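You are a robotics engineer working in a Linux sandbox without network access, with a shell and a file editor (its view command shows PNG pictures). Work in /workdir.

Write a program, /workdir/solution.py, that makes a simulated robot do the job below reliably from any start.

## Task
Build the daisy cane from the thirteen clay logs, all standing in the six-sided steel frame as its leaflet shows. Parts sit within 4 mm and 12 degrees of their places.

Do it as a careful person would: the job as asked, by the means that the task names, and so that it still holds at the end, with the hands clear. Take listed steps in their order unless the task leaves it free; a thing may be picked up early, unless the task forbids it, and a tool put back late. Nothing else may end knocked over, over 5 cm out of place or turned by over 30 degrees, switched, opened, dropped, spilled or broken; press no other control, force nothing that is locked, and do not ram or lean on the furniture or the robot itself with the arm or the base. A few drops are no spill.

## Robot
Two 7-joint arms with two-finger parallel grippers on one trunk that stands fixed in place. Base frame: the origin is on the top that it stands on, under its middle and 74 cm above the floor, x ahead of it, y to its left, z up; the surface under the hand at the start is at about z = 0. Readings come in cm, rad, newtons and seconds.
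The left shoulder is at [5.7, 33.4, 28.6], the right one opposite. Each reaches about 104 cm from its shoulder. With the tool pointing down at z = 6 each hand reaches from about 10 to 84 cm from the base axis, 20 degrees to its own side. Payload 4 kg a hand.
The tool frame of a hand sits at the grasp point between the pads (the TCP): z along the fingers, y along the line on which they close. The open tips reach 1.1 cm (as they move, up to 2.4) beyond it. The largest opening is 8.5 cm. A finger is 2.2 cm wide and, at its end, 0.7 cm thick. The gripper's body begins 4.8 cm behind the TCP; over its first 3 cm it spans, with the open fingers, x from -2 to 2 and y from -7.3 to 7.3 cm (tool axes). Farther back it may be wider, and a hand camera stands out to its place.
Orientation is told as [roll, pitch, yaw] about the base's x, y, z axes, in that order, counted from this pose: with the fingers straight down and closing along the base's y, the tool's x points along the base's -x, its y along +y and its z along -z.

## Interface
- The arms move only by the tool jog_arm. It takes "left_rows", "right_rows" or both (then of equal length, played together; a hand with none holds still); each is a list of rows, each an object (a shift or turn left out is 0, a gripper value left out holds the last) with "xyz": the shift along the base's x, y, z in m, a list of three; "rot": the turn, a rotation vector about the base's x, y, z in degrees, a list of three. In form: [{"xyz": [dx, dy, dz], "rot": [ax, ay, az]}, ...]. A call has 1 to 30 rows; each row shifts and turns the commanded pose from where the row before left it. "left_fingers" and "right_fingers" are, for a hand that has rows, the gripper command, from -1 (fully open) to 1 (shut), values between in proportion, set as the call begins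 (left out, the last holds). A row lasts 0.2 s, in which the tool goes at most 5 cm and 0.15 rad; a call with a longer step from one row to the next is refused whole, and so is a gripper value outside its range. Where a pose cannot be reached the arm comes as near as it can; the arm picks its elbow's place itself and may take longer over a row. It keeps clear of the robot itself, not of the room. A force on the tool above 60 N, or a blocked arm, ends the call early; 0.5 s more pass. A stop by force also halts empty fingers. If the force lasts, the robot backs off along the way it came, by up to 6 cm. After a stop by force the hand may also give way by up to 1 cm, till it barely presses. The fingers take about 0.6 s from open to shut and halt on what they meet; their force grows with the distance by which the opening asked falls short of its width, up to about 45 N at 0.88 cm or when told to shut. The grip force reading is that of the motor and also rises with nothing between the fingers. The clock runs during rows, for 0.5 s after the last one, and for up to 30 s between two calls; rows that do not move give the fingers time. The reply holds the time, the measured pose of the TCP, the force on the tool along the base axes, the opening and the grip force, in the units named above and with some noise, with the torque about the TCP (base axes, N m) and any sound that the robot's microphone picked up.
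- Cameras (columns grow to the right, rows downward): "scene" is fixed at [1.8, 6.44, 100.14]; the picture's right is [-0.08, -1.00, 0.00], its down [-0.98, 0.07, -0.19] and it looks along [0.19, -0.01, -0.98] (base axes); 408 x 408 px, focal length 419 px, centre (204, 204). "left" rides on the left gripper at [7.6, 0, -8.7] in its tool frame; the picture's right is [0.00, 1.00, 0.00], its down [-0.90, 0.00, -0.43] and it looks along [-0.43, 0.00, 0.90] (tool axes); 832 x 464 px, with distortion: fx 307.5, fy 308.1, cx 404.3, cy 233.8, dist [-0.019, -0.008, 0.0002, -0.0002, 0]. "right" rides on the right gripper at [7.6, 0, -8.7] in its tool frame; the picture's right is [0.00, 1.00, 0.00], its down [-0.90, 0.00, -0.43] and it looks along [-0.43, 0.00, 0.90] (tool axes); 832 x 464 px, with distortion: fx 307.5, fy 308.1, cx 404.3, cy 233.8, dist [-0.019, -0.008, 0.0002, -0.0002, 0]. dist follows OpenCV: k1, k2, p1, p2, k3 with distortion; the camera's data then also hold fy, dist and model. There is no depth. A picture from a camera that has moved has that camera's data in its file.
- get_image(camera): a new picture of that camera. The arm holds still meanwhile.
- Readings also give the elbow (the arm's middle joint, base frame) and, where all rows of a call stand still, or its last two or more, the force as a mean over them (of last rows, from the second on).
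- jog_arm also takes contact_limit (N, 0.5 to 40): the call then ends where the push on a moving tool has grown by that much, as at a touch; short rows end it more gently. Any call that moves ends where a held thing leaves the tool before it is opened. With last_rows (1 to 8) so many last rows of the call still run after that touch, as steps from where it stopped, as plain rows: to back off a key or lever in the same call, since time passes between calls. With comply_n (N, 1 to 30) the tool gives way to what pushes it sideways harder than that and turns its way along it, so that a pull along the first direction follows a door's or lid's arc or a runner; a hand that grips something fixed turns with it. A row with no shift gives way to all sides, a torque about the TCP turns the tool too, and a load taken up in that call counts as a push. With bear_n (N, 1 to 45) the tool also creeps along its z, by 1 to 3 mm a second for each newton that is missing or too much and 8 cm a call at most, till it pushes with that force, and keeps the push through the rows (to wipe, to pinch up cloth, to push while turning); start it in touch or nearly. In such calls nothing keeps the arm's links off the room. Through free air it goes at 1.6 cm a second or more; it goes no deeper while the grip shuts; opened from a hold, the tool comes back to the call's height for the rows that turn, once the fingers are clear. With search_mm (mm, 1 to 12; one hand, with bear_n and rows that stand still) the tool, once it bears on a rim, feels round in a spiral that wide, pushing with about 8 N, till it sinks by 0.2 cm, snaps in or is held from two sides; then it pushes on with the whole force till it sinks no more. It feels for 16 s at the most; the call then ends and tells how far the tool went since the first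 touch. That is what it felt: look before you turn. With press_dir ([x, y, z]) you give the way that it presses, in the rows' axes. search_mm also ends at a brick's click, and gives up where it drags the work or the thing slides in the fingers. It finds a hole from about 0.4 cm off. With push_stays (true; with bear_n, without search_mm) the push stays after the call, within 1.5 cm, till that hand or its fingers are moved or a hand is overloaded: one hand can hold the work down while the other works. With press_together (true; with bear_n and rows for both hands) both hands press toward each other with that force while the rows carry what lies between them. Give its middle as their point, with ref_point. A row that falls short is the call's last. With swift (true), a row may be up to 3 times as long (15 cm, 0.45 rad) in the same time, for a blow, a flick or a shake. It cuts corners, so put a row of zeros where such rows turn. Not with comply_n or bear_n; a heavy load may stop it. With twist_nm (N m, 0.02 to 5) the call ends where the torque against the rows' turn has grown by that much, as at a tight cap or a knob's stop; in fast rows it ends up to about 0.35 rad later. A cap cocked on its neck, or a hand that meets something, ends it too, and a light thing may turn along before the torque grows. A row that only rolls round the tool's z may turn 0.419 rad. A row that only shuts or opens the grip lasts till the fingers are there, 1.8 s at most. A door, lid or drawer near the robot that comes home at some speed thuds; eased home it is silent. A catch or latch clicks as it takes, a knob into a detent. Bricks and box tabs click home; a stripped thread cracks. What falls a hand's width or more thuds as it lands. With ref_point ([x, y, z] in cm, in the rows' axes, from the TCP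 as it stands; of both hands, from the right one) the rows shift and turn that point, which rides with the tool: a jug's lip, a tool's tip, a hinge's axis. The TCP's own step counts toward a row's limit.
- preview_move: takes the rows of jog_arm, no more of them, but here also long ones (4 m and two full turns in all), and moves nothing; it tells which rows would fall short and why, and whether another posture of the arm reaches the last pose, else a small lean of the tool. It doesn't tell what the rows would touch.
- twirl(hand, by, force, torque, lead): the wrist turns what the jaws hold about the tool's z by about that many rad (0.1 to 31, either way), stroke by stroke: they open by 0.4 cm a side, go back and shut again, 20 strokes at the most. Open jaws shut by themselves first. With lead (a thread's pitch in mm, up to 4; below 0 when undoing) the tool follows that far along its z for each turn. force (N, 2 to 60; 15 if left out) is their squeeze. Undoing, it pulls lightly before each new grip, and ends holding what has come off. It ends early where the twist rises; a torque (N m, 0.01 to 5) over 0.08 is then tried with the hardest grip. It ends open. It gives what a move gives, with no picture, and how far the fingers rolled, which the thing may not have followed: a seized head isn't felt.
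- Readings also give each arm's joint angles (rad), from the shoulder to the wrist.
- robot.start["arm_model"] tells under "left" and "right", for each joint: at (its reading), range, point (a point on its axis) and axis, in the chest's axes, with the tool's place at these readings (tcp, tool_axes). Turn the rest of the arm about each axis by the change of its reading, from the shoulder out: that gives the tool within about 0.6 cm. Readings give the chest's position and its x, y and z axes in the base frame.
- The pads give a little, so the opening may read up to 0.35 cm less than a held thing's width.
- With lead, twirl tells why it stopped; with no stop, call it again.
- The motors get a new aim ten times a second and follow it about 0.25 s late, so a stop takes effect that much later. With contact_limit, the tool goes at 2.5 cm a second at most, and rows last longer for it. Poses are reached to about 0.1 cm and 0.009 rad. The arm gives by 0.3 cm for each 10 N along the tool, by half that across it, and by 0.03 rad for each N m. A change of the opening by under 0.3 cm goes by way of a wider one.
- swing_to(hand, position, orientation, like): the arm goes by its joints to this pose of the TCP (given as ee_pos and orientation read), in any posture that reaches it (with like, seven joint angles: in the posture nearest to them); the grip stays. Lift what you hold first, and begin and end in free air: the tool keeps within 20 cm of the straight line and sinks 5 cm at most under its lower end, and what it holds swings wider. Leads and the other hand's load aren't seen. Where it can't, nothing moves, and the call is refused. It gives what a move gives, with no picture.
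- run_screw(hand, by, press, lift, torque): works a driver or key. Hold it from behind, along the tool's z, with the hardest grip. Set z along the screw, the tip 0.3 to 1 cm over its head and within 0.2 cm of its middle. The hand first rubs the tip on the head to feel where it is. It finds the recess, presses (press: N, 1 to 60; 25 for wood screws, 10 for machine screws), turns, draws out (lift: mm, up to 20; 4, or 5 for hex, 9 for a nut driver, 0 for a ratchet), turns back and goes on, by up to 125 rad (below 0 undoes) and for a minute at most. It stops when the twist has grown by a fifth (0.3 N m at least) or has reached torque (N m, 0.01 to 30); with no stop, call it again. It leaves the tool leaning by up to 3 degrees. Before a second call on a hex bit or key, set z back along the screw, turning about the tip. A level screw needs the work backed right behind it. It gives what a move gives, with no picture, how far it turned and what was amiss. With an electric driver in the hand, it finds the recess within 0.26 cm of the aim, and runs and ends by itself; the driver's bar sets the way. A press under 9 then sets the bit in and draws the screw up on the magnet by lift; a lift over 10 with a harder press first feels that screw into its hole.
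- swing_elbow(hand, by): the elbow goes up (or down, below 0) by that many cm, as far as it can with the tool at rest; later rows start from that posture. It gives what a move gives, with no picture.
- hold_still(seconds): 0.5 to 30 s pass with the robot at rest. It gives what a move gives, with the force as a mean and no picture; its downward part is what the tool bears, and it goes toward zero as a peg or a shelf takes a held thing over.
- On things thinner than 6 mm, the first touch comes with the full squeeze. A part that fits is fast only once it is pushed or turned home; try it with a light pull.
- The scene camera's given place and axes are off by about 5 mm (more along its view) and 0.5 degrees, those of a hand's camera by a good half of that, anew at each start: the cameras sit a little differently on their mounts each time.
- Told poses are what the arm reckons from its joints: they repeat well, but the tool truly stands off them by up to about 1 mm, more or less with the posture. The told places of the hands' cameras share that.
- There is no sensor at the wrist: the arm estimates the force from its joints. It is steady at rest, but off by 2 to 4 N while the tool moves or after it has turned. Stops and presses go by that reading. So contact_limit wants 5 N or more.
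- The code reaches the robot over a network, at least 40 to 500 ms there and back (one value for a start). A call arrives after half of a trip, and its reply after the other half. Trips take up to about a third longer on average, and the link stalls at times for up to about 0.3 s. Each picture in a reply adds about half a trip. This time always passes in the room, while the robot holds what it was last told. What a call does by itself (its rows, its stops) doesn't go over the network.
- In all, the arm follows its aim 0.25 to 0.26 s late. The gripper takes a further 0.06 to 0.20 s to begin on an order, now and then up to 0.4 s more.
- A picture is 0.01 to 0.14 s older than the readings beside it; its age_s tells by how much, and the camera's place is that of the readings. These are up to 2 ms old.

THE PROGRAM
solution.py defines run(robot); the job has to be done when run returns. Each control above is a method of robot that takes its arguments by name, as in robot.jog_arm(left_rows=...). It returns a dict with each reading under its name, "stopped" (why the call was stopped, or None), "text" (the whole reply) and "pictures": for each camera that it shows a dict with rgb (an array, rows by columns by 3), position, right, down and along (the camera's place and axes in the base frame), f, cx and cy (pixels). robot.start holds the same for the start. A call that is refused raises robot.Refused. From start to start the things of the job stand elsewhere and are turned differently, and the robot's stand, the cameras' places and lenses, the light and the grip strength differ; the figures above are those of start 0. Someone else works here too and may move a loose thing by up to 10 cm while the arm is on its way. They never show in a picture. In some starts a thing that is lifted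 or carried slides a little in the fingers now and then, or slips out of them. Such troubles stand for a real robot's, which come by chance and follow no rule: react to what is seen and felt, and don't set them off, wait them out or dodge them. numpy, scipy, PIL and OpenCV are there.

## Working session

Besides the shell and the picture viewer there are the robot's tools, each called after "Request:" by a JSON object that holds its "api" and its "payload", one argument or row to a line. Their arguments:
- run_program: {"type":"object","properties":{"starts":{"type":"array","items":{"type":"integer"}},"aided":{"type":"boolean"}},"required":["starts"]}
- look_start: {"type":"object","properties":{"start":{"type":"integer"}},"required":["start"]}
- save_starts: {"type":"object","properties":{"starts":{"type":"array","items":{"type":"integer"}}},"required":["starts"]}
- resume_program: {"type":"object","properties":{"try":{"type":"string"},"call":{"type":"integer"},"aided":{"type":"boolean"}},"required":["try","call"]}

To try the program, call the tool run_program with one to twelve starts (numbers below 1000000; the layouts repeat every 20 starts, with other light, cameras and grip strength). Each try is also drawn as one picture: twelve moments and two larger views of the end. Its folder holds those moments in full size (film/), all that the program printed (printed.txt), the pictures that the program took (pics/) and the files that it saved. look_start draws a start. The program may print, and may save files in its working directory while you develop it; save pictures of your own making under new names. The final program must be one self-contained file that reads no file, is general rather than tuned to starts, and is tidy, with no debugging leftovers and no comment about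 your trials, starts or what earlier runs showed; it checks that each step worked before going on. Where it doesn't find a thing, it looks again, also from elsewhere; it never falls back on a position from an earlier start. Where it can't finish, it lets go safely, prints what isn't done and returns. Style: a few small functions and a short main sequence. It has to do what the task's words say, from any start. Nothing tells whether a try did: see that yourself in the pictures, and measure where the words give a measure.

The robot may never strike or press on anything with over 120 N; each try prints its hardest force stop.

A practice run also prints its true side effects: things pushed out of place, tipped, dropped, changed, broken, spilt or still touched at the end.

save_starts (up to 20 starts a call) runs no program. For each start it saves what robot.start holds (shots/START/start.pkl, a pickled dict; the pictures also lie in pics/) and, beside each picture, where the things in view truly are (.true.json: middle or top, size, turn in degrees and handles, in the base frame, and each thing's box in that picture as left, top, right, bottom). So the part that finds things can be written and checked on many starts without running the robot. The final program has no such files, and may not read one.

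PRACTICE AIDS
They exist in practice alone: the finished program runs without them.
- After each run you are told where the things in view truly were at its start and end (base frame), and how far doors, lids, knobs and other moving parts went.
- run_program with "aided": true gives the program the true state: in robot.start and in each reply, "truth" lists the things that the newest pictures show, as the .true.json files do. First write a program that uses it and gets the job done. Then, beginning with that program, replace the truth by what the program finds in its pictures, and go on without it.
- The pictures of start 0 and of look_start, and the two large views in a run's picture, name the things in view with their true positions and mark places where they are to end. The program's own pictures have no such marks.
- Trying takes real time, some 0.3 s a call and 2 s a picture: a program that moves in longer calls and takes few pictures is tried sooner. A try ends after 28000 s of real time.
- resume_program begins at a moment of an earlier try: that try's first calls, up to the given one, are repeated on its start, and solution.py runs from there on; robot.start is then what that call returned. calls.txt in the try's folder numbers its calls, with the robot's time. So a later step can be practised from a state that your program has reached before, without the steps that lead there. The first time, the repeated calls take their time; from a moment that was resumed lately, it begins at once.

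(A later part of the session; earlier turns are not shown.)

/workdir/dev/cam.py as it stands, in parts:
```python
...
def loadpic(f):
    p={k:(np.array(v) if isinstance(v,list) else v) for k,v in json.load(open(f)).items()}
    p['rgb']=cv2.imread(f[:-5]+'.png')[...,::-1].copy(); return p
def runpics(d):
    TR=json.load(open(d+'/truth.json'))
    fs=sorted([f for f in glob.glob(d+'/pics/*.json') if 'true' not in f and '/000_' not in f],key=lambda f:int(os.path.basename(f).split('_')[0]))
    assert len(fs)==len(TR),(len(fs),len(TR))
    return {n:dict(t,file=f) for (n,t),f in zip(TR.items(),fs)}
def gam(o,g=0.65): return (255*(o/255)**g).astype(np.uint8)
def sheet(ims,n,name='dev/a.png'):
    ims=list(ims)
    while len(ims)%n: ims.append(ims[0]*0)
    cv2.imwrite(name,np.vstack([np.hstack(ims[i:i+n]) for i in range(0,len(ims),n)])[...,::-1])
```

```bash
cd /workdir; sed -i 's/for depth,drop,sq,op in .*/for depth,drop,sq,op in ((.8,.1,.5,.6),(.8,.2,.5,.6),(.3,.2,.5,.6),(.2,.2,.5,.6),(.8,.3,.5,.6),(.25,.3,.5,.6),(.3,.4,.5,.6),(.3,.4,.25,.1),(.8,.4,.5,.1),(.4,.5,.5,.6),(1.5,.6,.5,.1),(.5,.6,.5,.6),(.6,.7,.5,.6)):/' solution.py
```

```text
(no output)
```

Request:
{"api": "run_program", "payload": {
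  "starts": [4,7],
  "aided": true
}}

```text
start 4: the program ran to its end; ended at 634 s after 470 calls; force stops 0; side effects: none; picture: runs/008_start4/film.png
truly, at the start (base frame, cm): black filler log middle [41.1, 5.0, 1.8], turned 31.0 degrees; black filler log middle [42.6, -14.5, 1.8], turned 141.0 degrees; black filler log middle [30.0, 10.3, 1.8], turned 13.0 degrees; black filler log middle [38.7, -26.1, 1.8], turned 71.0 degrees; black filler log middle [16.8, -14.0, 1.8], turned -44.0 degrees; black filler log middle [29.3, 18.4, 1.8], turned 178.0 degrees; white petal log middle [46.9, 8.3, 1.8], turned 83.0 degrees; pink petal log middle [31.5, -9.5, 1.8], turned -22.0 degrees; white petal log middle [35.1, 13.9, 1.8], turned 166.0 degrees; pink petal log middle [20.1, -1.7, 1.8], turned -132.0 degrees; white petal log middle [43.1, -20.7, 1.8], turned 55.0 degrees; pink petal log middle [35.9, -17.2, 1.8], turned 121.0 degrees; round yellow log middle [30.6, -13.9, 1.8], turned -66.0 degrees; cane leaflet middle [62.2, 1.6, 13.3], turned -91.0 degrees; steel cane frame middle [33.0, 0.0, 1.1], turned -90.0 degrees; slotted rail middle [35.5, 30.5, 1.0], turned 0.0 degrees
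truly, at the end (base frame, cm): black filler log middle [41.1, 5.0, 1.8], turned 31.0 degrees; black filler log middle [42.6, -14.5, 1.8], turned 141.0 degrees; black filler log middle [30.0, 10.3, 1.8], turned 13.0 degrees; black filler log middle [38.7, -26.1, 1.8], turned 71.0 degrees; black filler log middle [16.8, -14.0, 1.8], turned -44.0 degrees; black filler log middle [29.3, 18.4, 1.8], turned 178.0 degrees; white petal log middle [46.9, 8.3, 1.8], turned 83.0 degrees; pink petal log middle [31.5, -9.5, 1.8], turned -22.0 degrees; white petal log middle [32.9, -0.2, 2.7], turned -150.0 degrees; pink petal log middle [20.1, -1.7, 1.8], turned -132.0 degrees; white petal log middle [43.1, -20.7, 1.8], turned 55.0 degrees; pink petal log middle [35.9, -17.2, 1.8], turned 121.0 degrees; round yellow log middle [30.6, -13.9, 1.8], turned -66.0 degrees; steel cane frame middle [33.0, 0.0, 1.1], turned -90.0 degrees; cane leaflet middle [62.2, 1.6, 13.3], turned -91.0 degrees; sign post middle [42.0, 46.3, 11.2], turned -90.0 degrees
0.8 0.1 0.5 0.6 0,0,-1/0/t0  0,0,-1/0/t0  0,0,-1/-1/t0  0,0,0/0/t1  0,1,0/0/t0
0.8 0.2 0.5 0.6 -1,1,-2/0/t0  -1,0,-2/-1/t0  -1,-1,-2/-1/t0  -1,0,-2/-1/t0  0,0,-1/0/t0
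0.3 0.2 0.5 0.6 -1,-1,-2/1/t0  -1,2,-2/-2/t0  -1,2,-2/0/t1  0,3,1/0/t3  -1,0,-2/0/t0
0.2 0.2 0.5 0.6 0,0,0/0/t0  0,-8,-2/2/t24  -1,-2,-2/1/t0  0,1,0/0/t0  0,-2,1/0/t0
0.8 0.3 0.5 0.6 0,0,-3/-1/t0  0,0,-3/-1/t0  -2,0,-3/1/t0  -1,0,-3/-2/t0  -1,0,-3/1/t0
0.25 0.3 0.5 0.6 -1,0,-3/0/t0  -2,1,-3/1/t0  -1,0,-3/0/t0  0,0,-3/0/t1  0,0,-3/1/t1
0.3 0.4 0.5 0.6 -1,0,-4/-1/t0  0,1,-3/-1/t0  0,0,-4/0/t0  -1,0,-3/1/t0  -2,1,-4/0/t0
0.3 0.4 0.25 0.1 -2,0,-3/1/t0  -1,1,-4/-2/t0  -1,0,-4/-1/t0  -3,2,-4/-5/t0  -2,0,-4/-1/t0
0.8 0.4 0.5 0.1 -2,0,-4/-2/t0  -2,1,-4/-4/t0  -2,0,-4/-1/t1  -1,0,-3/-2/t0  -2,0,-4/0/t0
0.4 0.5 0.5 0.6 -1,1,-5/-1/t0  -1,0,-5/0/t0  0,-1,-5/0/t0  -2,-1,-5/-1/t0  -2,1,-4/-3/t0
1.5 0.6 0.5 0.1 0,0,-6/1/t1  -2,1,-6/-1/t1  -1,0,-6/-1/t0  -1,0,-6/-2/t1  -1,-1,-6/0/t0
0.5 0.6 0.5 0.6 -1,0,-6/-1/t0  -1,0,-6/-1/t0  0,-1,-6/-1/t0  -2,0,-6/-1/t0  0,1,-5/-2/t0
0.6 0.7 0.5 0.6 -2,0,-7/-1/t0  1,0,-7/7/t0  2,0,-8/0/t1  0,-1,-7/-2/t0  -2,0,-7/-1/t0

start 7: the program ran to its end; ended at 608 s after 473 calls; force stops 0; side effects: none; picture: runs/008_start7/film.png
truly, at the start (base frame, cm): black filler log middle [48.7, 4.7, 1.8], turned 84.0 degrees; black filler log middle [19.4, -12.6, 1.8], turned 160.0 degrees; black filler log middle [45.3, -0.9, 1.8], turned 100.0 degrees; black filler log middle [43.4, 12.3, 1.8], turned 26.0 degrees; black filler log middle [49.8, -17.2, 1.8], turned -82.0 degrees; black filler log middle [39.0, 13.5, 1.8], turned -61.0 degrees; white petal log middle [33.0, 11.9, 1.8], turned 179.0 degrees; pink petal log middle [24.0, 6.3, 1.8], turned -138.0 degrees; white petal log middle [37.9, 23.9, 1.8], turned -65.0 degrees; pink petal log middle [41.9, -11.9, 1.8], turned -159.0 degrees; white petal log middle [48.0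, -9.4, 1.8], turned 132.0 degrees; pink petal log middle [30.0, -12.3, 1.8], turned 41.0 degrees; round yellow log middle [44.3, -17.7, 1.8], turned -115.0 degrees; cane leaflet middle [63.1, -1.3, 13.3], turned -90.0 degrees; steel cane frame middle [33.0, 0.0, 1.1], turned -90.0 degrees; slotted rail middle [35.5, 30.5, 1.0], turned 0.0 degrees
truly, at the end (base frame, cm): black filler log middle [48.7, 4.7, 1.8], turned 84.0 degrees; black filler log middle [19.4, -12.6, 1.8], turned 160.0 degrees; black filler log middle [45.3, -0.9, 1.8], turned 100.0 degrees; black filler log middle [43.4, 12.3, 1.8], turned 26.0 degrees; black filler log middle [49.8, -17.2, 1.8], turned -82.0 degrees; black filler log middle [39.0, 13.5, 1.8], turned -61.0 degrees; white petal log middle [33.0, -0.2, 2.7], turned -150.0 degrees; pink petal log middle [24.0, 6.3, 1.8], turned -138.0 degrees; white petal log middle [37.9, 23.9, 1.8], turned -65.0 degrees; pink petal log middle [41.9, -11.9, 1.8], turned -159.0 degrees; white petal log middle [48.0, -9.4, 1.8], turned 132.0 degrees; pink petal log middle [30.0, -12.3, 1.8], turned 41.0 degrees; round yellow log middle [44.3, -17.7, 1.8], turned -115.0 degrees; steel cane frame middle [33.0, 0.0, 1.1], turned -90.0 degrees; cane leaflet middle [63.1, -1.3, 13.3], turned -90.0 degrees; sign post middle [42.0, 46.3, 11.2], turned -90.0 degrees
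0.8 0.1 0.5 0.6 0,0,0/0/t0  1,1,0/0/t0  0,0,-1/0/t0  0,0,0/0/t0  0,1,-1/0/t0
0.8 0.2 0.5 0.6 -1,1,-2/-1/t0  -1,1,-2/0/t0  0,1,-2/-1/t1  -1,0,-2/0/t0  -1,0,-2/0/t0
0.3 0.2 0.5 0.6 0,5,-1/1/t13  -1,2,-1/0/t0  -2,2,-2/0/t0  0,1,-2/0/t0  0,1,0/0/t0
0.2 0.2 0.5 0.6 0,1,0/0/t0  0,0,-1/0/t0  0,1,-3/0/t0  -2,1,-1/0/t0  0,0,-2/1/t0
0.8 0.3 0.5 0.6 -1,1,-3/-3/t0  0,0,-2/0/t0  -1,0,-3/-1/t0  -1,0,-3/1/t0  -2,1,-3/-4/t0
0.25 0.3 0.5 0.6 0,2,-3/2/t0  0,0,-3/0/t0  0,0,-3/0/t0  -2,1,-3/0/t0  -1,1,-3/2/t1
0.3 0.4 0.5 0.6 0,0,-3/-1/t0  0,2,-4/-1/t0  0,0,-4/-1/t0  -1,1,-4/-1/t0  1,0,-4/-1/t0
0.3 0.4 0.25 0.1 -2,0,-4/-3/t0  -3,0,-4/-10/t0  0,2,-3/0/t0  0,0,-4/0/t0  -2,0,-4/-3/t0
0.8 0.4 0.5 0.1 -2,1,-4/-3/t0  -1,0,-3/-2/t0  0,1,-4/-2/t1  -2,0,-4/0/t0  -1,1,-4/0/t1
0.4 0.5 0.5 0.6 -1,1,-5/-1/t0  0,1,-5/-1/t0  0,0,-5/0/t0  0,0,-5/-1/t1  0,1,-5/-1/t0
1.5 0.6 0.5 0.1 1,1,-6/-2/t0  -1,-1,-6/0/t0  -2,-1,-5/-2/t0  -3,0,-6/-7/t1  -2,0,-6/-4/t0
0.5 0.6 0.5 0.6 0,0,-6/0/t0  1,2,-6/-2/t0  -4,1,-6/-15/t0  -1,0,-5/0/t1  -1,0,-6/0/t0
0.6 0.7 0.5 0.6 1,-1,-7/2/t0  -1,-1,-6/1/t0  1,0,-7/0/t0  0,0,-7/0/t0  0,0,-7/-2/t0
```

```bash
cd /workdir; cat > dev/v.py <<'E'
from cam import *
R=runpics('runs/006_start4');R5=runpics('runs/005_start5')
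def L(n): return list(pickle.load(open(f'runs/004_start0/{n}.pkl','rb'))['pictures'].values())[0]['rgb']
sheet([gam(loadpic(R['survey_right']['file'])['rgb'],.8),gam(loadpic(R5['survey_left']['file'])['rgb'],.8),gam(L('pink_s0'),.7),gam(L('right_3'),.7)],2)
E
python3 dev/v.py
```

```text
(no output)
```

View /workdir/dev/a.png

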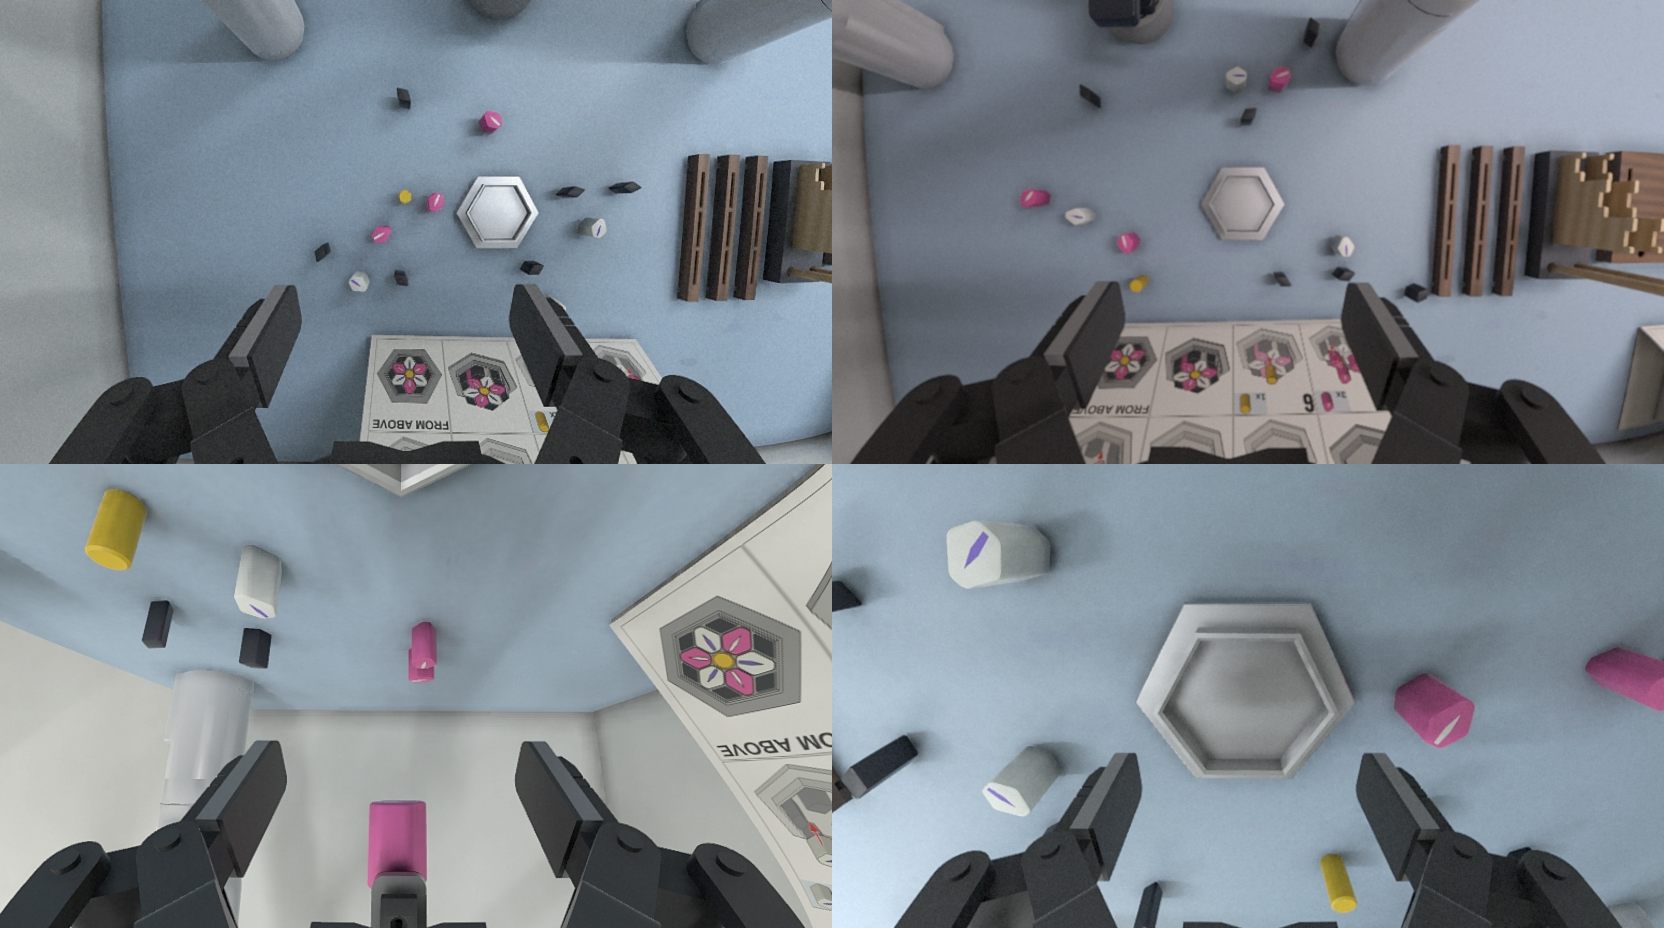

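```bash
cd /workdir; ls; ls dev runs; cat dev/cam.py; cat dev/vis0.py
```

```text
dev
pics
runs
shots
solution.py
start0
dev:
a.png
aided1.py
aided2.py
b.png
base.py
c.png
cam.py
head2.py
mounts.pkl
over.py
scenes.png
v.py
vis0.py

runs:
002_start1
003_start0
004_start0
005_start0
005_start1
005_start2
005_start3
005_start4
005_start5
006_start0
006_start4
007_start4
007_start7
008_start4
008_start7
import pickle,cv2,numpy as np
def project(p,X):
    d=np.asarray(X,float)-p['position']
    z=d@p['along']; x=d@p['right']/z; y=d@p['down']/z
    if 'dist' in p:
        k1,k2,p1,p2,k3=p['dist']; r=x*x+y*y; g=1+k1*r+k2*r*r+k3*r**3
        x,y=x*g+2*p1*x*y+p2*(r+2*x*x), y*g+p1*(r+2*y*y)+2*p2*x*y
    return np.stack([p['cx']+p['f']*x,p['cy']+p.get('fy',p['f'])*y],-1)
def ortho(p,c,ex,ey,half,res,off=0.5):
    t=(np.arange(int(2*half*res))+.5)/res-half
    X=np.asarray(c)+t[None,:,None]*np.asarray(ex)+t[:,None,None]*np.asarray(ey)
    uv=project(p,X).astype(np.float32)-off
    return cv2.remap(p['rgb'],uv[...,0],uv[...,1],cv2.INTER_CUBIC)
def grid(im,half,res,step=0.5):
    im=im.copy()
    for a in np.arange(-int(half/step),int(half/step)+1)*step:
        for b in np.arange(-int(half/step),int(half/step)+1)*step:
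            cv2.circle(im,(int((a+half)*res),int((b+half)*res)),2 if a==0 or b==0 else 1,(0,255,0),-1)
    return im
import json,glob,os
def loadpic(f):
    p={k:(np.array(v) if isinstance(v,list) else v) for k,v in json.load(open(f)).items()}
    p['rgb']=cv2.imread(f[:-5]+'.png')[...,::-1].copy(); return p
def runpics(d):
    TR=json.load(open(d+'/truth.json'))
    fs=sorted([f for f in glob.glob(d+'/pics/*.json') if 'true' not in f and '/000_' not in f],key=lambda f:int(os.path.basename(f).split('_')[0]))
    assert len(fs)==len(TR),(len(fs),len(TR))
    return {n:dict(t,file=f) for (n,t),f in zip(TR.items(),fs)}
def gam(o,g=0.65): return (255*(o/255)**g).astype(np.uint8)
def sheet(ims,n,name='dev/a.png'):
    ims=list(ims)
    while len(ims)%n: ims.append(ims[0]*0)
    cv2.imwrite(name,np.vstack([np.hstack(ims[i:i+n]) for i in range(0,len(ims),n)])[...,::-1])
import cv2, numpy as np
from scipy.spatial.transform import Rotation
def pose(xyz=(0,0,0), yaw=0., pitch=0., roll=0.):
    T=np.eye(4); T[:3,:3]=Rotation.from_euler('xyz',[roll,pitch,yaw],degrees=True).as_matrix(); T[:3,3]=xyz; return T
def carry(T,P): return np.asarray(P)@T[:3,:3].T+T[:3,3]
inv=np.linalg.inv
def unit(d): a=np.radians(d); return np.stack([np.cos(a),np.sin(a),0*a],-1)
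def prism(faces,height,edge):
    "faces: (normal angle, distance, radius of the corner after it)"
    pts=[]
    for (a,d,r),(b,e,_) in zip(faces,faces[1:]+faces[:1]):
        c=np.linalg.solve(unit([a,b])[:,:2],[d-r,e-r])
        n=unit(a+np.linspace(0,(b-a)%360,5))
        for inset,drop in edge:
            for sg in (1,-1): pts.append([*c,sg*(height/2-drop)]+(r-inset)*n)
    return np.vstack(pts)
def hexagon(ap,z): return unit(np.arange(30,360,60))*ap/np.cos(np.pi/6)+[0,0,z]
class View:
    def __init__(s,p):
        s.p=p; s.told=np.eye(4); s.told[:3]=np.column_stack([p['right'],p['down'],p['along'],p['position']])
        rgb=p['rgb'].astype(np.float32); s.img=rgb/np.median(rgb[:240].reshape(-1,3),0)
        c=cv2.GaussianBlur(s.img,(0,0),0.8); s.warm=((c[...,0]-c[...,2])/(c[...,0]+c[...,2]+0.05)*5)[...,None]
    def pix(s,P,mount=np.eye(4),fs=1.):
        c=carry(inv(s.told@mount),P); q=c[...,:2]/c[...,2:]; p=s.p
        r=(q*q).sum(-1,keepdims=True); k1,k2,p1,p2,k3=p['dist']
        q=q*(1+k1*r+k2*r*r+k3*r**3+2*q@[[p2],[p1]])+r*[p2,p1]
        return q*[p['f']*fs,p['fy']*fs]+[p['cx']-.5,p['cy']-.5]
def outline(px,gap=2.):
    h=cv2.convexHull(px.astype(np.float32),returnPoints=False)[:,0]; h=np.r_[h,h[0]]
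    d=np.diff(px[h],axis=0); L=np.linalg.norm(d,axis=1)+1e-9; run=np.r_[0,np.cumsum(L)]
    at=np.arange(0,run[-1],gap); k=np.searchsorted(run,at,'right')-1; t=(at-run[k])/L[k]
    mix=np.zeros((len(at),len(px))); i=np.arange(len(at)); mix[i,h[k]]=1-t; mix[i,h[k+1]]+=t
    return mix,(d/L[:,None])[k][:,::-1]*[1,-1]
def edges(img,at,n,reach):
    s=np.arange(-reach-1,reach+1.01,.25)
    prof=0
    for a in(-1,0,1):
        g=(at[:,None]+s[:,None]*n[:,None]+a*n[:,None,::-1]*[1,-1]).astype(np.float32)
        prof=prof+np.atleast_3d(cv2.remap(img,g[...,0],g[...,1],cv2.INTER_CUBIC,borderMode=cv2.BORDER_REPLICATE))/3
    step=np.linalg.norm(prof[:,8:]-prof[:,:-8],axis=2); s=s[4:-4]
    k=np.argmax(step,1); inner=(k>0)&(k<len(s)-1); k=np.clip(k,1,len(s)-2); i=np.arange(len(k))
    a,b,c=step[i,k-1],step[i,k],step[i,k+1]
    off=s[k]+.125*np.clip((c-a)/np.maximum(2*b-a-c,1e-6),-1,1)
    ins=((at>reach+2)&(at<np.array(img.shape[1::-1])-reach-3)).all(1)
    return off,np.clip(b/0.15,0,1)*inner*ins
def fit(model,x0,sigma,reaches,imgs):
    x0=np.array(x0,float); x=x0.copy(); sigma=np.array(sigma,float)
    for it,reach in enumerate(reaches):
        P=model(x); D=[model(x+1e-3*e) for e in np.diag(sigma)]
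        J=[];O=[];W=[]
        for k,px in enumerate(P):
            mix,n=outline(px); o,w=edges(imgs(it)[k],mix@px,n,reach)
            J.append(np.stack([((mix@(d[k]-px))*n).sum(1)*1e3 for d in D],1)); O.append(o);W.append(w)
        idx=np.concatenate([[k]*len(o) for k,o in enumerate(O)])
        J=np.vstack(J);O=np.concatenate(O);W=np.concatenate(W); step=np.zeros(len(x))
        for sc in (reach,reach/2,reach/4,reach/4):
            w=W/(1+((O-J@step)/sc)**2)**2
            step=np.linalg.solve(J.T@(J*w[:,None])+np.eye(len(x)),J.T@(w*O)-(x-x0)/sigma)
        x+=step*sigma
    return x,O-J@step,W,idx
```

```bash
cd /workdir; cat dev/aided2.py; cat solution.py | head -80
```

```text
import numpy as np, pickle, json
from scipy.spatial.transform import Rotation as Rot
LOG=open('log.txt','w')
def say(*a): print(*a,file=LOG,flush=True)
def wrap(a): return (a+np.pi)%(2*np.pi)-np.pi
def rz(yaw,v): return Rot.from_euler('z',yaw,degrees=True).apply(v)
def ori(yaw,tilt=0): return Rot.from_euler('yz',[tilt,yaw],degrees=True)
class Arm:
    def __init__(s,robot,side):
        s.robot=robot;s.side=side;s.r=robot.start; s.sg=1 if side=='left' else -1
        s.p=s.g('ee_pos'); s.R=s.Rm()
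    def g(s,k): return np.array(s.r[s.side+'_'+k])
    def Rm(s): return Rot.from_euler('xyz',s.g('orientation'))
    @property
    def yaw(s): return s.R.as_euler('xyz')[2]
    def swing(s,p,yaw,tilt=0):
        R=ori(yaw,tilt); w=np.array(p)+R.apply([0,0,31])-[6,33*s.sg,28.6]
        b=np.arctan2(w[1],w[0]); j4=np.arccos(np.clip((w@w-42.1**2-31.4**2)/(2*42.1*31.4),-1,1))
        j2=np.arctan2(np.hypot(*w[:2]),w[2])-np.arctan2(31.4*np.sin(j4),42.1+31.4*np.cos(j4))
        like=[-s.sg*b,j2,0,j4,0,np.pi-j2-j4,float(np.clip(wrap(np.pi+s.sg*(b-np.radians(yaw))),-2.9,2.9))]
        t0=s.r['time_s']
        try: s.r=s.robot.swing_to(hand=s.side,position=[float(v) for v in p],orientation=list(R.as_euler('xyz')),like=like)
        except s.robot.Refused as e: say('REFUSED',s.side,p,yaw,e); return False
        s.p=np.array(p,float);s.R=R
        say('  swing',s.side,s.p.round(1),round(yaw),'err',(s.g('ee_pos')-s.p).round(2),(s.Rm()*R.inv()).as_rotvec().round(3),'dq',(s.g('joint angles')-like).round(2),s.r['time_s'],s.r['stopped'],s.r.get('heard'))
        if s.r['stopped']: s.p=s.g('ee_pos'); s.R=s.Rm(); say('STOP',s.r['stopped'])
        return True
    def go(s,p=None,R=None,step=4.0,width=None,extra=0,**kw):
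        p=s.p if p is None else np.array(p,float); R=s.R if R is None else R
        d=p-s.p; w=(R*s.R.inv()).as_rotvec()
        n=int(max(1,np.ceil(np.linalg.norm(d)/step),np.ceil(np.linalg.norm(w)/0.14)))
        rows=[{'xyz':list(d/n/100),'rot':list(np.degrees(w/n))}]*n+[{}]*extra
        a={s.side+'_rows':rows}
        if width is not None: a[s.side+'_fingers']=1-width/4.25
        s.r=s.robot.jog_arm(**a,**kw)
        s.p=p;s.R=R
        say('     go',s.p.round(2),'err',(s.g('ee_pos')-s.p).round(2),(s.Rm()*R.inv()).as_rotvec().round(3),s.g('contact_force'),s.r['time_s'])
        if s.r['stopped'] or np.linalg.norm(s.g('ee_pos')-p)>0.5: s.p=s.g('ee_pos'); s.R=s.Rm(); say('STOP',s.r['stopped'],s.r.get('heard'),s.r['text'].split('chest axes')[1][60:])
TR={}
def snap(a,name):
    r=a.robot.get_image(camera=a.side)
    p=r['pictures'][a.side]
    TR[name]=dict(side=a.side,pos=[float(v) for v in p['position']],truth=r['truth'],state={k:v for k,v in a.r.items() if k.startswith(a.side)})
    json.dump(TR,open('truth.json','w'))
    return r['truth']
def near(tr,kind,p):
    c=[t for t in tr if kind in t['name']]
    return min(c,key=lambda t:np.linalg.norm(np.array(t['centre'])-p)) if c else None
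def show(tag,a,t):
    if t is None: say('   ',tag,None); return
    rel=a.Rm().inv().apply(np.array(t['centre'])-a.g('ee_pos'))
    say('  *',tag,a.r['time_s'],t['centre'],t['yaw'],'tilt',t['tilt'],'rel',rel.round(2),'w',a.g('grip_width'),a.g('gripper_force'))
def settle(a,goal,R):
    goal=np.array(goal,float); a.go(goal,R,extra=1)
    for i in range(3):
        e=goal-a.g('ee_pos')
        if np.linalg.norm(e[:2])<0.035: break
        a.go(a.p+0.8*e,extra=1)
def run(robot):
    arms=[Arm(robot,'right'),Arm(robot,'left')]
    tr=robot.start['truth']
    f=[t['centre'][:2] for t in tr if 'frame' in t['name']]
    F=np.array(f[0]) if f else np.array(min([t['centre'][:2] for t in tr if 'post' in t['name']]))-[9,46.3]
    logs=[t for t in tr if 'log' in t['name']]
    def park(a): a.swing([34,a.sg*max(30,a.sg*F[1]+27),38],a.sg*40)
    for a in arms: a.go([min(a.p[0],45),a.p[1],38])
    for a in sorted(arms,key=lambda a:-abs(a.p[1])): park(a)
    for a in arms:
        a.swing([36,a.sg*14,36],0,20); a.go(extra=1); snap(a,'survey_'+a.side)
    for a in arms: park(a)
    for a in arms:
        a.swing([*F,25],0)
        for k,(y,t,d) in enumerate(((0,0,5),(90,0,0),(180,0,5),(260,0,0),(130,-25,-2))):
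            a.swing(np.array([*F,9])+rz(a.sg*y,[d,0,0]),a.sg*y,t); a.go(extra=1); snap(a,f'cal_{a.side}_{k}')
        a.go(a.p+[0,0,10]); park(a)
    plan=[('black',d,3.55) for d in (30,-30,-90,-150,150,90)]+[('white',d,2.40) for d in (60,-60,180)]+[('pink',d,2.42) for d in (0,120,-120)]+[('yellow',0,0)]
    cur=None; res=[]
    for i,(kind,deg,rad) in enumerate(plan):
        c=[t for t in logs if kind in t['name']]
        if not c: continue
        t=min(c,key=lambda t:np.linalg.norm(t['centre'][:2]-F)); logs.remove(t)
        p=np.array(t['centre'])
        a=min(arms,key=lambda a:abs(np.linalg.norm(p[:2]-[6,33*a.sg])-47)-(3 if a is cur else 0))
        if cur is not None and cur is not a: cur.go(cur.p+[0,0,8]); park(cur)
        w={'black':1.45,'yellow':1.8}.get(kind,2.1)
        def gyaw(t):
            want=np.arctan2(*(np.array(t['centre'][:2])-F)[::-1])
            return min((60,-60,120,-120) if kind=='black' else (30,-30,150,-150),key=lambda g:abs(wrap(np.radians(t['yaw']+g)-want)))
        g=gyaw(t)
        if cur is not a: a.swing([*F,24],t['yaw']+g)
        cur=a
        say('*',i,kind,a.side,p,g)
        if not a.swing([*p[:2],14],t['yaw']+g): res.append('refused'); continue
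        snap(a,f'{i}_look')
        for k in range(2):
            a.go([*p[:2],12],ori(t['yaw']+g),width=w+1.4)
            settle(a,[*p[:2],7],ori(t['yaw']+g)); t2=near(snap(a,f'{i}_pre{k}'),kind,p)
            if t2 is None or np.linalg.norm(t2['centre']-p)<0.3 or np.linalg.norm(t2['centre']-p)>11: break
            say('* MOVED',t,t2); t=t2;p=np.array(t['centre']); a.go(a.p+[0,0,5])
        a.go(a.p-[0,0,1.8],step=0.9,extra=1); a.go(width=w-0.5,extra=2)
        show('grip',a,near(snap(a,f'{i}_grip'),kind,a.p-[0,0,3.4]))
        a.go(a.p+[0,0,9],step=2)
        show('lift',a,near(a.r.get('truth',[]),kind,a.p-[0,0,3.4]))
        S=np.array([*F,0])+rz(deg,[rad,0,0])
        y=deg+g
        if kind=='black': y=min((y,y+180),key=lambda v:abs(wrap(np.radians(v)-a.yaw)))
        if kind=='yellow': y=np.degrees(a.yaw)
        a.swing(S+[0,0,14],y)
        settle(a,S+[0,0,10.6],ori(y))
        t=near(snap(a,f'{i}_over'),kind,a.p-[0,0,3.4]); show('over',a,t)
        if a.g('gripper_force')<5: say('* LOST'); res.append('lost'); a.go(a.p+[0,0,4]); continue
        a.go(a.p-[0,0,10.6-(6.12 if kind=='black' else 7.0)],step=0.3,contact_limit=6)
        show('down',a,near(snap(a,f'{i}_down'),kind,a.p-[0,0,3.4]))
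        a.go(width=w+0.6,extra=2); a.go(a.p+[0,0,2.5],step=1)
        a.go(np.array([*F,9])+rz(np.degrees(a.yaw),[4,0,0]),width=8.5,extra=1)
        t=near(snap(a,f'{i}_after'),kind,S+[0,0,2.7])
        say('  * END',rz(-deg,np.array(t['centre'])-S).round(2),np.degrees(wrap(np.radians(t['yaw']-deg))).round(),t['tilt'])
        res.append('ok' if np.linalg.norm(t['centre']-S-[0,0,2.7])<0.3 else 'bad')
        a.go(a.p+[0,0,5])
    park(cur); print(res)
import numpy as np, pickle, json
from scipy.spatial.transform import Rotation as Rot
LOG=open('log.txt','w')
def say(*a): print(*a,file=LOG,flush=True)
def wrap(a): return (a+np.pi)%(2*np.pi)-np.pi
def rz(yaw,v): return Rot.from_euler('z',yaw,degrees=True).apply(v)
def ori(yaw,tilt=0): return Rot.from_euler('yz',[tilt,yaw],degrees=True)
class Arm:
    def __init__(s,robot,side):
        s.robot=robot;s.side=side;s.r=robot.start; s.sg=1 if side=='left' else -1
        s.p=s.g('ee_pos'); s.R=s.Rm()
    def g(s,k): return np.array(s.r[s.side+'_'+k])
    def Rm(s): return Rot.from_euler('xyz',s.g('orientation'))
    @property
    def yaw(s): return s.R.as_euler('xyz')[2]
    def swing(s,p,yaw,tilt=0):
        R=ori(yaw,tilt); w=np.array(p)+R.apply([0,0,31])-[6,33*s.sg,28.6]
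        b=np.arctan2(w[1],w[0]); j4=np.arccos(np.clip((w@w-42.1**2-31.4**2)/(2*42.1*31.4),-1,1))
        j2=np.arctan2(np.hypot(*w[:2]),w[2])-np.arctan2(31.4*np.sin(j4),42.1+31.4*np.cos(j4))
        like=[-s.sg*b,j2,0,j4,0,np.pi-j2-j4,float(np.clip(wrap(np.pi+s.sg*(b-np.radians(yaw))),-2.9,2.9))]
        t0=s.r['time_s']
        try: s.r=s.robot.swing_to(hand=s.side,position=[float(v) for v in p],orientation=list(R.as_euler('xyz')),like=like)
        except s.robot.Refused as e: say('REFUSED',s.side,p,yaw,e); return False
        s.p=np.array(p,float);s.R=R
        say('  swing',s.side,s.p.round(1),round(yaw),'err',(s.g('ee_pos')-s.p).round(2),(s.Rm()*R.inv()).as_rotvec().round(3),'dq',(s.g('joint angles')-like).round(2),s.r['time_s'],s.r['stopped'],s.r.get('heard'))
        if s.r['stopped']: s.p=s.g('ee_pos'); s.R=s.Rm(); say('STOP',s.r['stopped'])
        return True
    def go(s,p=None,R=None,step=4.0,width=None,extra=0,**kw):
        p=s.p if p is None else np.array(p,float); R=s.R if R is None else R
        d=p-s.p; w=(R*s.R.inv()).as_rotvec()
        n=int(max(1,np.ceil(np.linalg.norm(d)/step),np.ceil(np.linalg.norm(w)/0.14)))
        rows=[{'xyz':list(d/n/100),'rot':list(np.degrees(w/n))}]*n+[{}]*extra
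        a={s.side+'_rows':rows}
        if width is not None: a[s.side+'_fingers']=1-width/4.25
        s.r=s.robot.jog_arm(**a,**kw)
        s.p=p;s.R=R
        say('     go',s.p.round(2),'err',(s.g('ee_pos')-s.p).round(2),(s.Rm()*R.inv()).as_rotvec().round(3),s.g('contact_force'),s.r['time_s'])
        if s.r['stopped'] or np.linalg.norm(s.g('ee_pos')-p)>0.5: s.p=s.g('ee_pos'); s.R=s.Rm(); say('STOP',s.r['stopped'],s.r.get('heard'),s.r['text'].split('chest axes')[1][60:])
TR={}
def snap(a,name):
    r=a.robot.get_image(camera=a.side)
    p=r['pictures'][a.side]
    TR[name]=dict(side=a.side,pos=[float(v) for v in p['position']],truth=r['truth'],state={k:v for k,v in a.r.items() if k.startswith(a.side)})
    json.dump(TR,open('truth.json','w'))
    return r['truth']
def near(tr,kind,p):
    c=[t for t in tr if kind in t['name']]
    return min(c,key=lambda t:np.linalg.norm(np.array(t['centre'])-p)) if c else None
def show(tag,a,t):
    if t is None: say('   ',tag,None); return
    rel=a.Rm().inv().apply(np.array(t['centre'])-a.g('ee_pos'))
    say('  *',tag,a.r['time_s'],t['centre'],t['yaw'],'tilt',t['tilt'],'rel',rel.round(2),'w',a.g('grip_width'),a.g('gripper_force'))
def settle(a,goal,R):
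    goal=np.array(goal,float); a.go(goal,R,extra=1)
    for i in range(3):
        e=goal-a.g('ee_pos')
        if np.linalg.norm(e[:2])<0.035: break
        a.go(a.p+0.8*e,extra=1)
def run(robot):
    a,b=Arm(robot,'right'),Arm(robot,'left')
    tr=robot.start['truth']
    f=[t['centre'][:2] for t in tr if 'frame' in t['name']]
    F=np.array(f[0]) if f else np.array(min([t['centre'][:2] for t in tr if 'post' in t['name']]))-[9,46.3]
    for q in (a,b): q.go([min(q.p[0],45),q.p[1],38])
    b.swing([34,35,38],40); a.swing([*F,24],0)
    t=near(tr,'white',[*F,0]); p=np.array(t['centre']); w=2.16
    y=min((t['yaw']+g for g in (30,-30,150,-150)),key=lambda v:abs(wrap(np.radians(v+40))))
    g=y-t['yaw']
    a.swing([*p[:2],14],y); a.go(width=3.4); settle(a,[*p[:2],7],ori(y)); a.go(a.p-[0,0,1.8],extra=1); a.go(width=w-.5,extra=2); a.go(a.p+[0,0,8])
    a.swing([*F,13],0); a.go([*F,6.12],step=1); a.go(width=3.2,extra=2); a.go([*F,8]); snap(a,'x')
    for depth,drop,sq,op in ((.8,.1,.5,.6),(.8,.2,.5,.6),(.3,.2,.5,.6),(.2,.2,.5,.6),(.8,.3,.5,.6),(.25,.3,.5,.6),(.3,.4,.5,.6),(.3,.4,.25,.1),(.8,.4,.5,.1),(.4,.5,.5,.6),(1.5,.6,.5,.1),(.5,.6,.5,.6),(.6,.7,.5,.6)):
        res=[]
        for k in range(5):
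            t=near(a.r['truth'],'white',[*F,2.7]); p=np.array(t['centre'])
            if t['tilt']>5: print('fell'); return
            a.go([*p[:2],7.5],ori(t['yaw']+g),width=3.2,extra=1); a.go([*p[:2],6.9-depth],extra=1); a.go(width=w-sq,extra=2)
            a.go([*F,6.9-depth+3],ori(0),step=1); a.go([*F,6.9-depth+drop],extra=1,step=1)
            t0=near(a.r['truth'],'white',[*F,2.7])
            a.go(width=w+op,extra=3)
            t1=near(a.r['truth'],'white',[*F,2.7])
```

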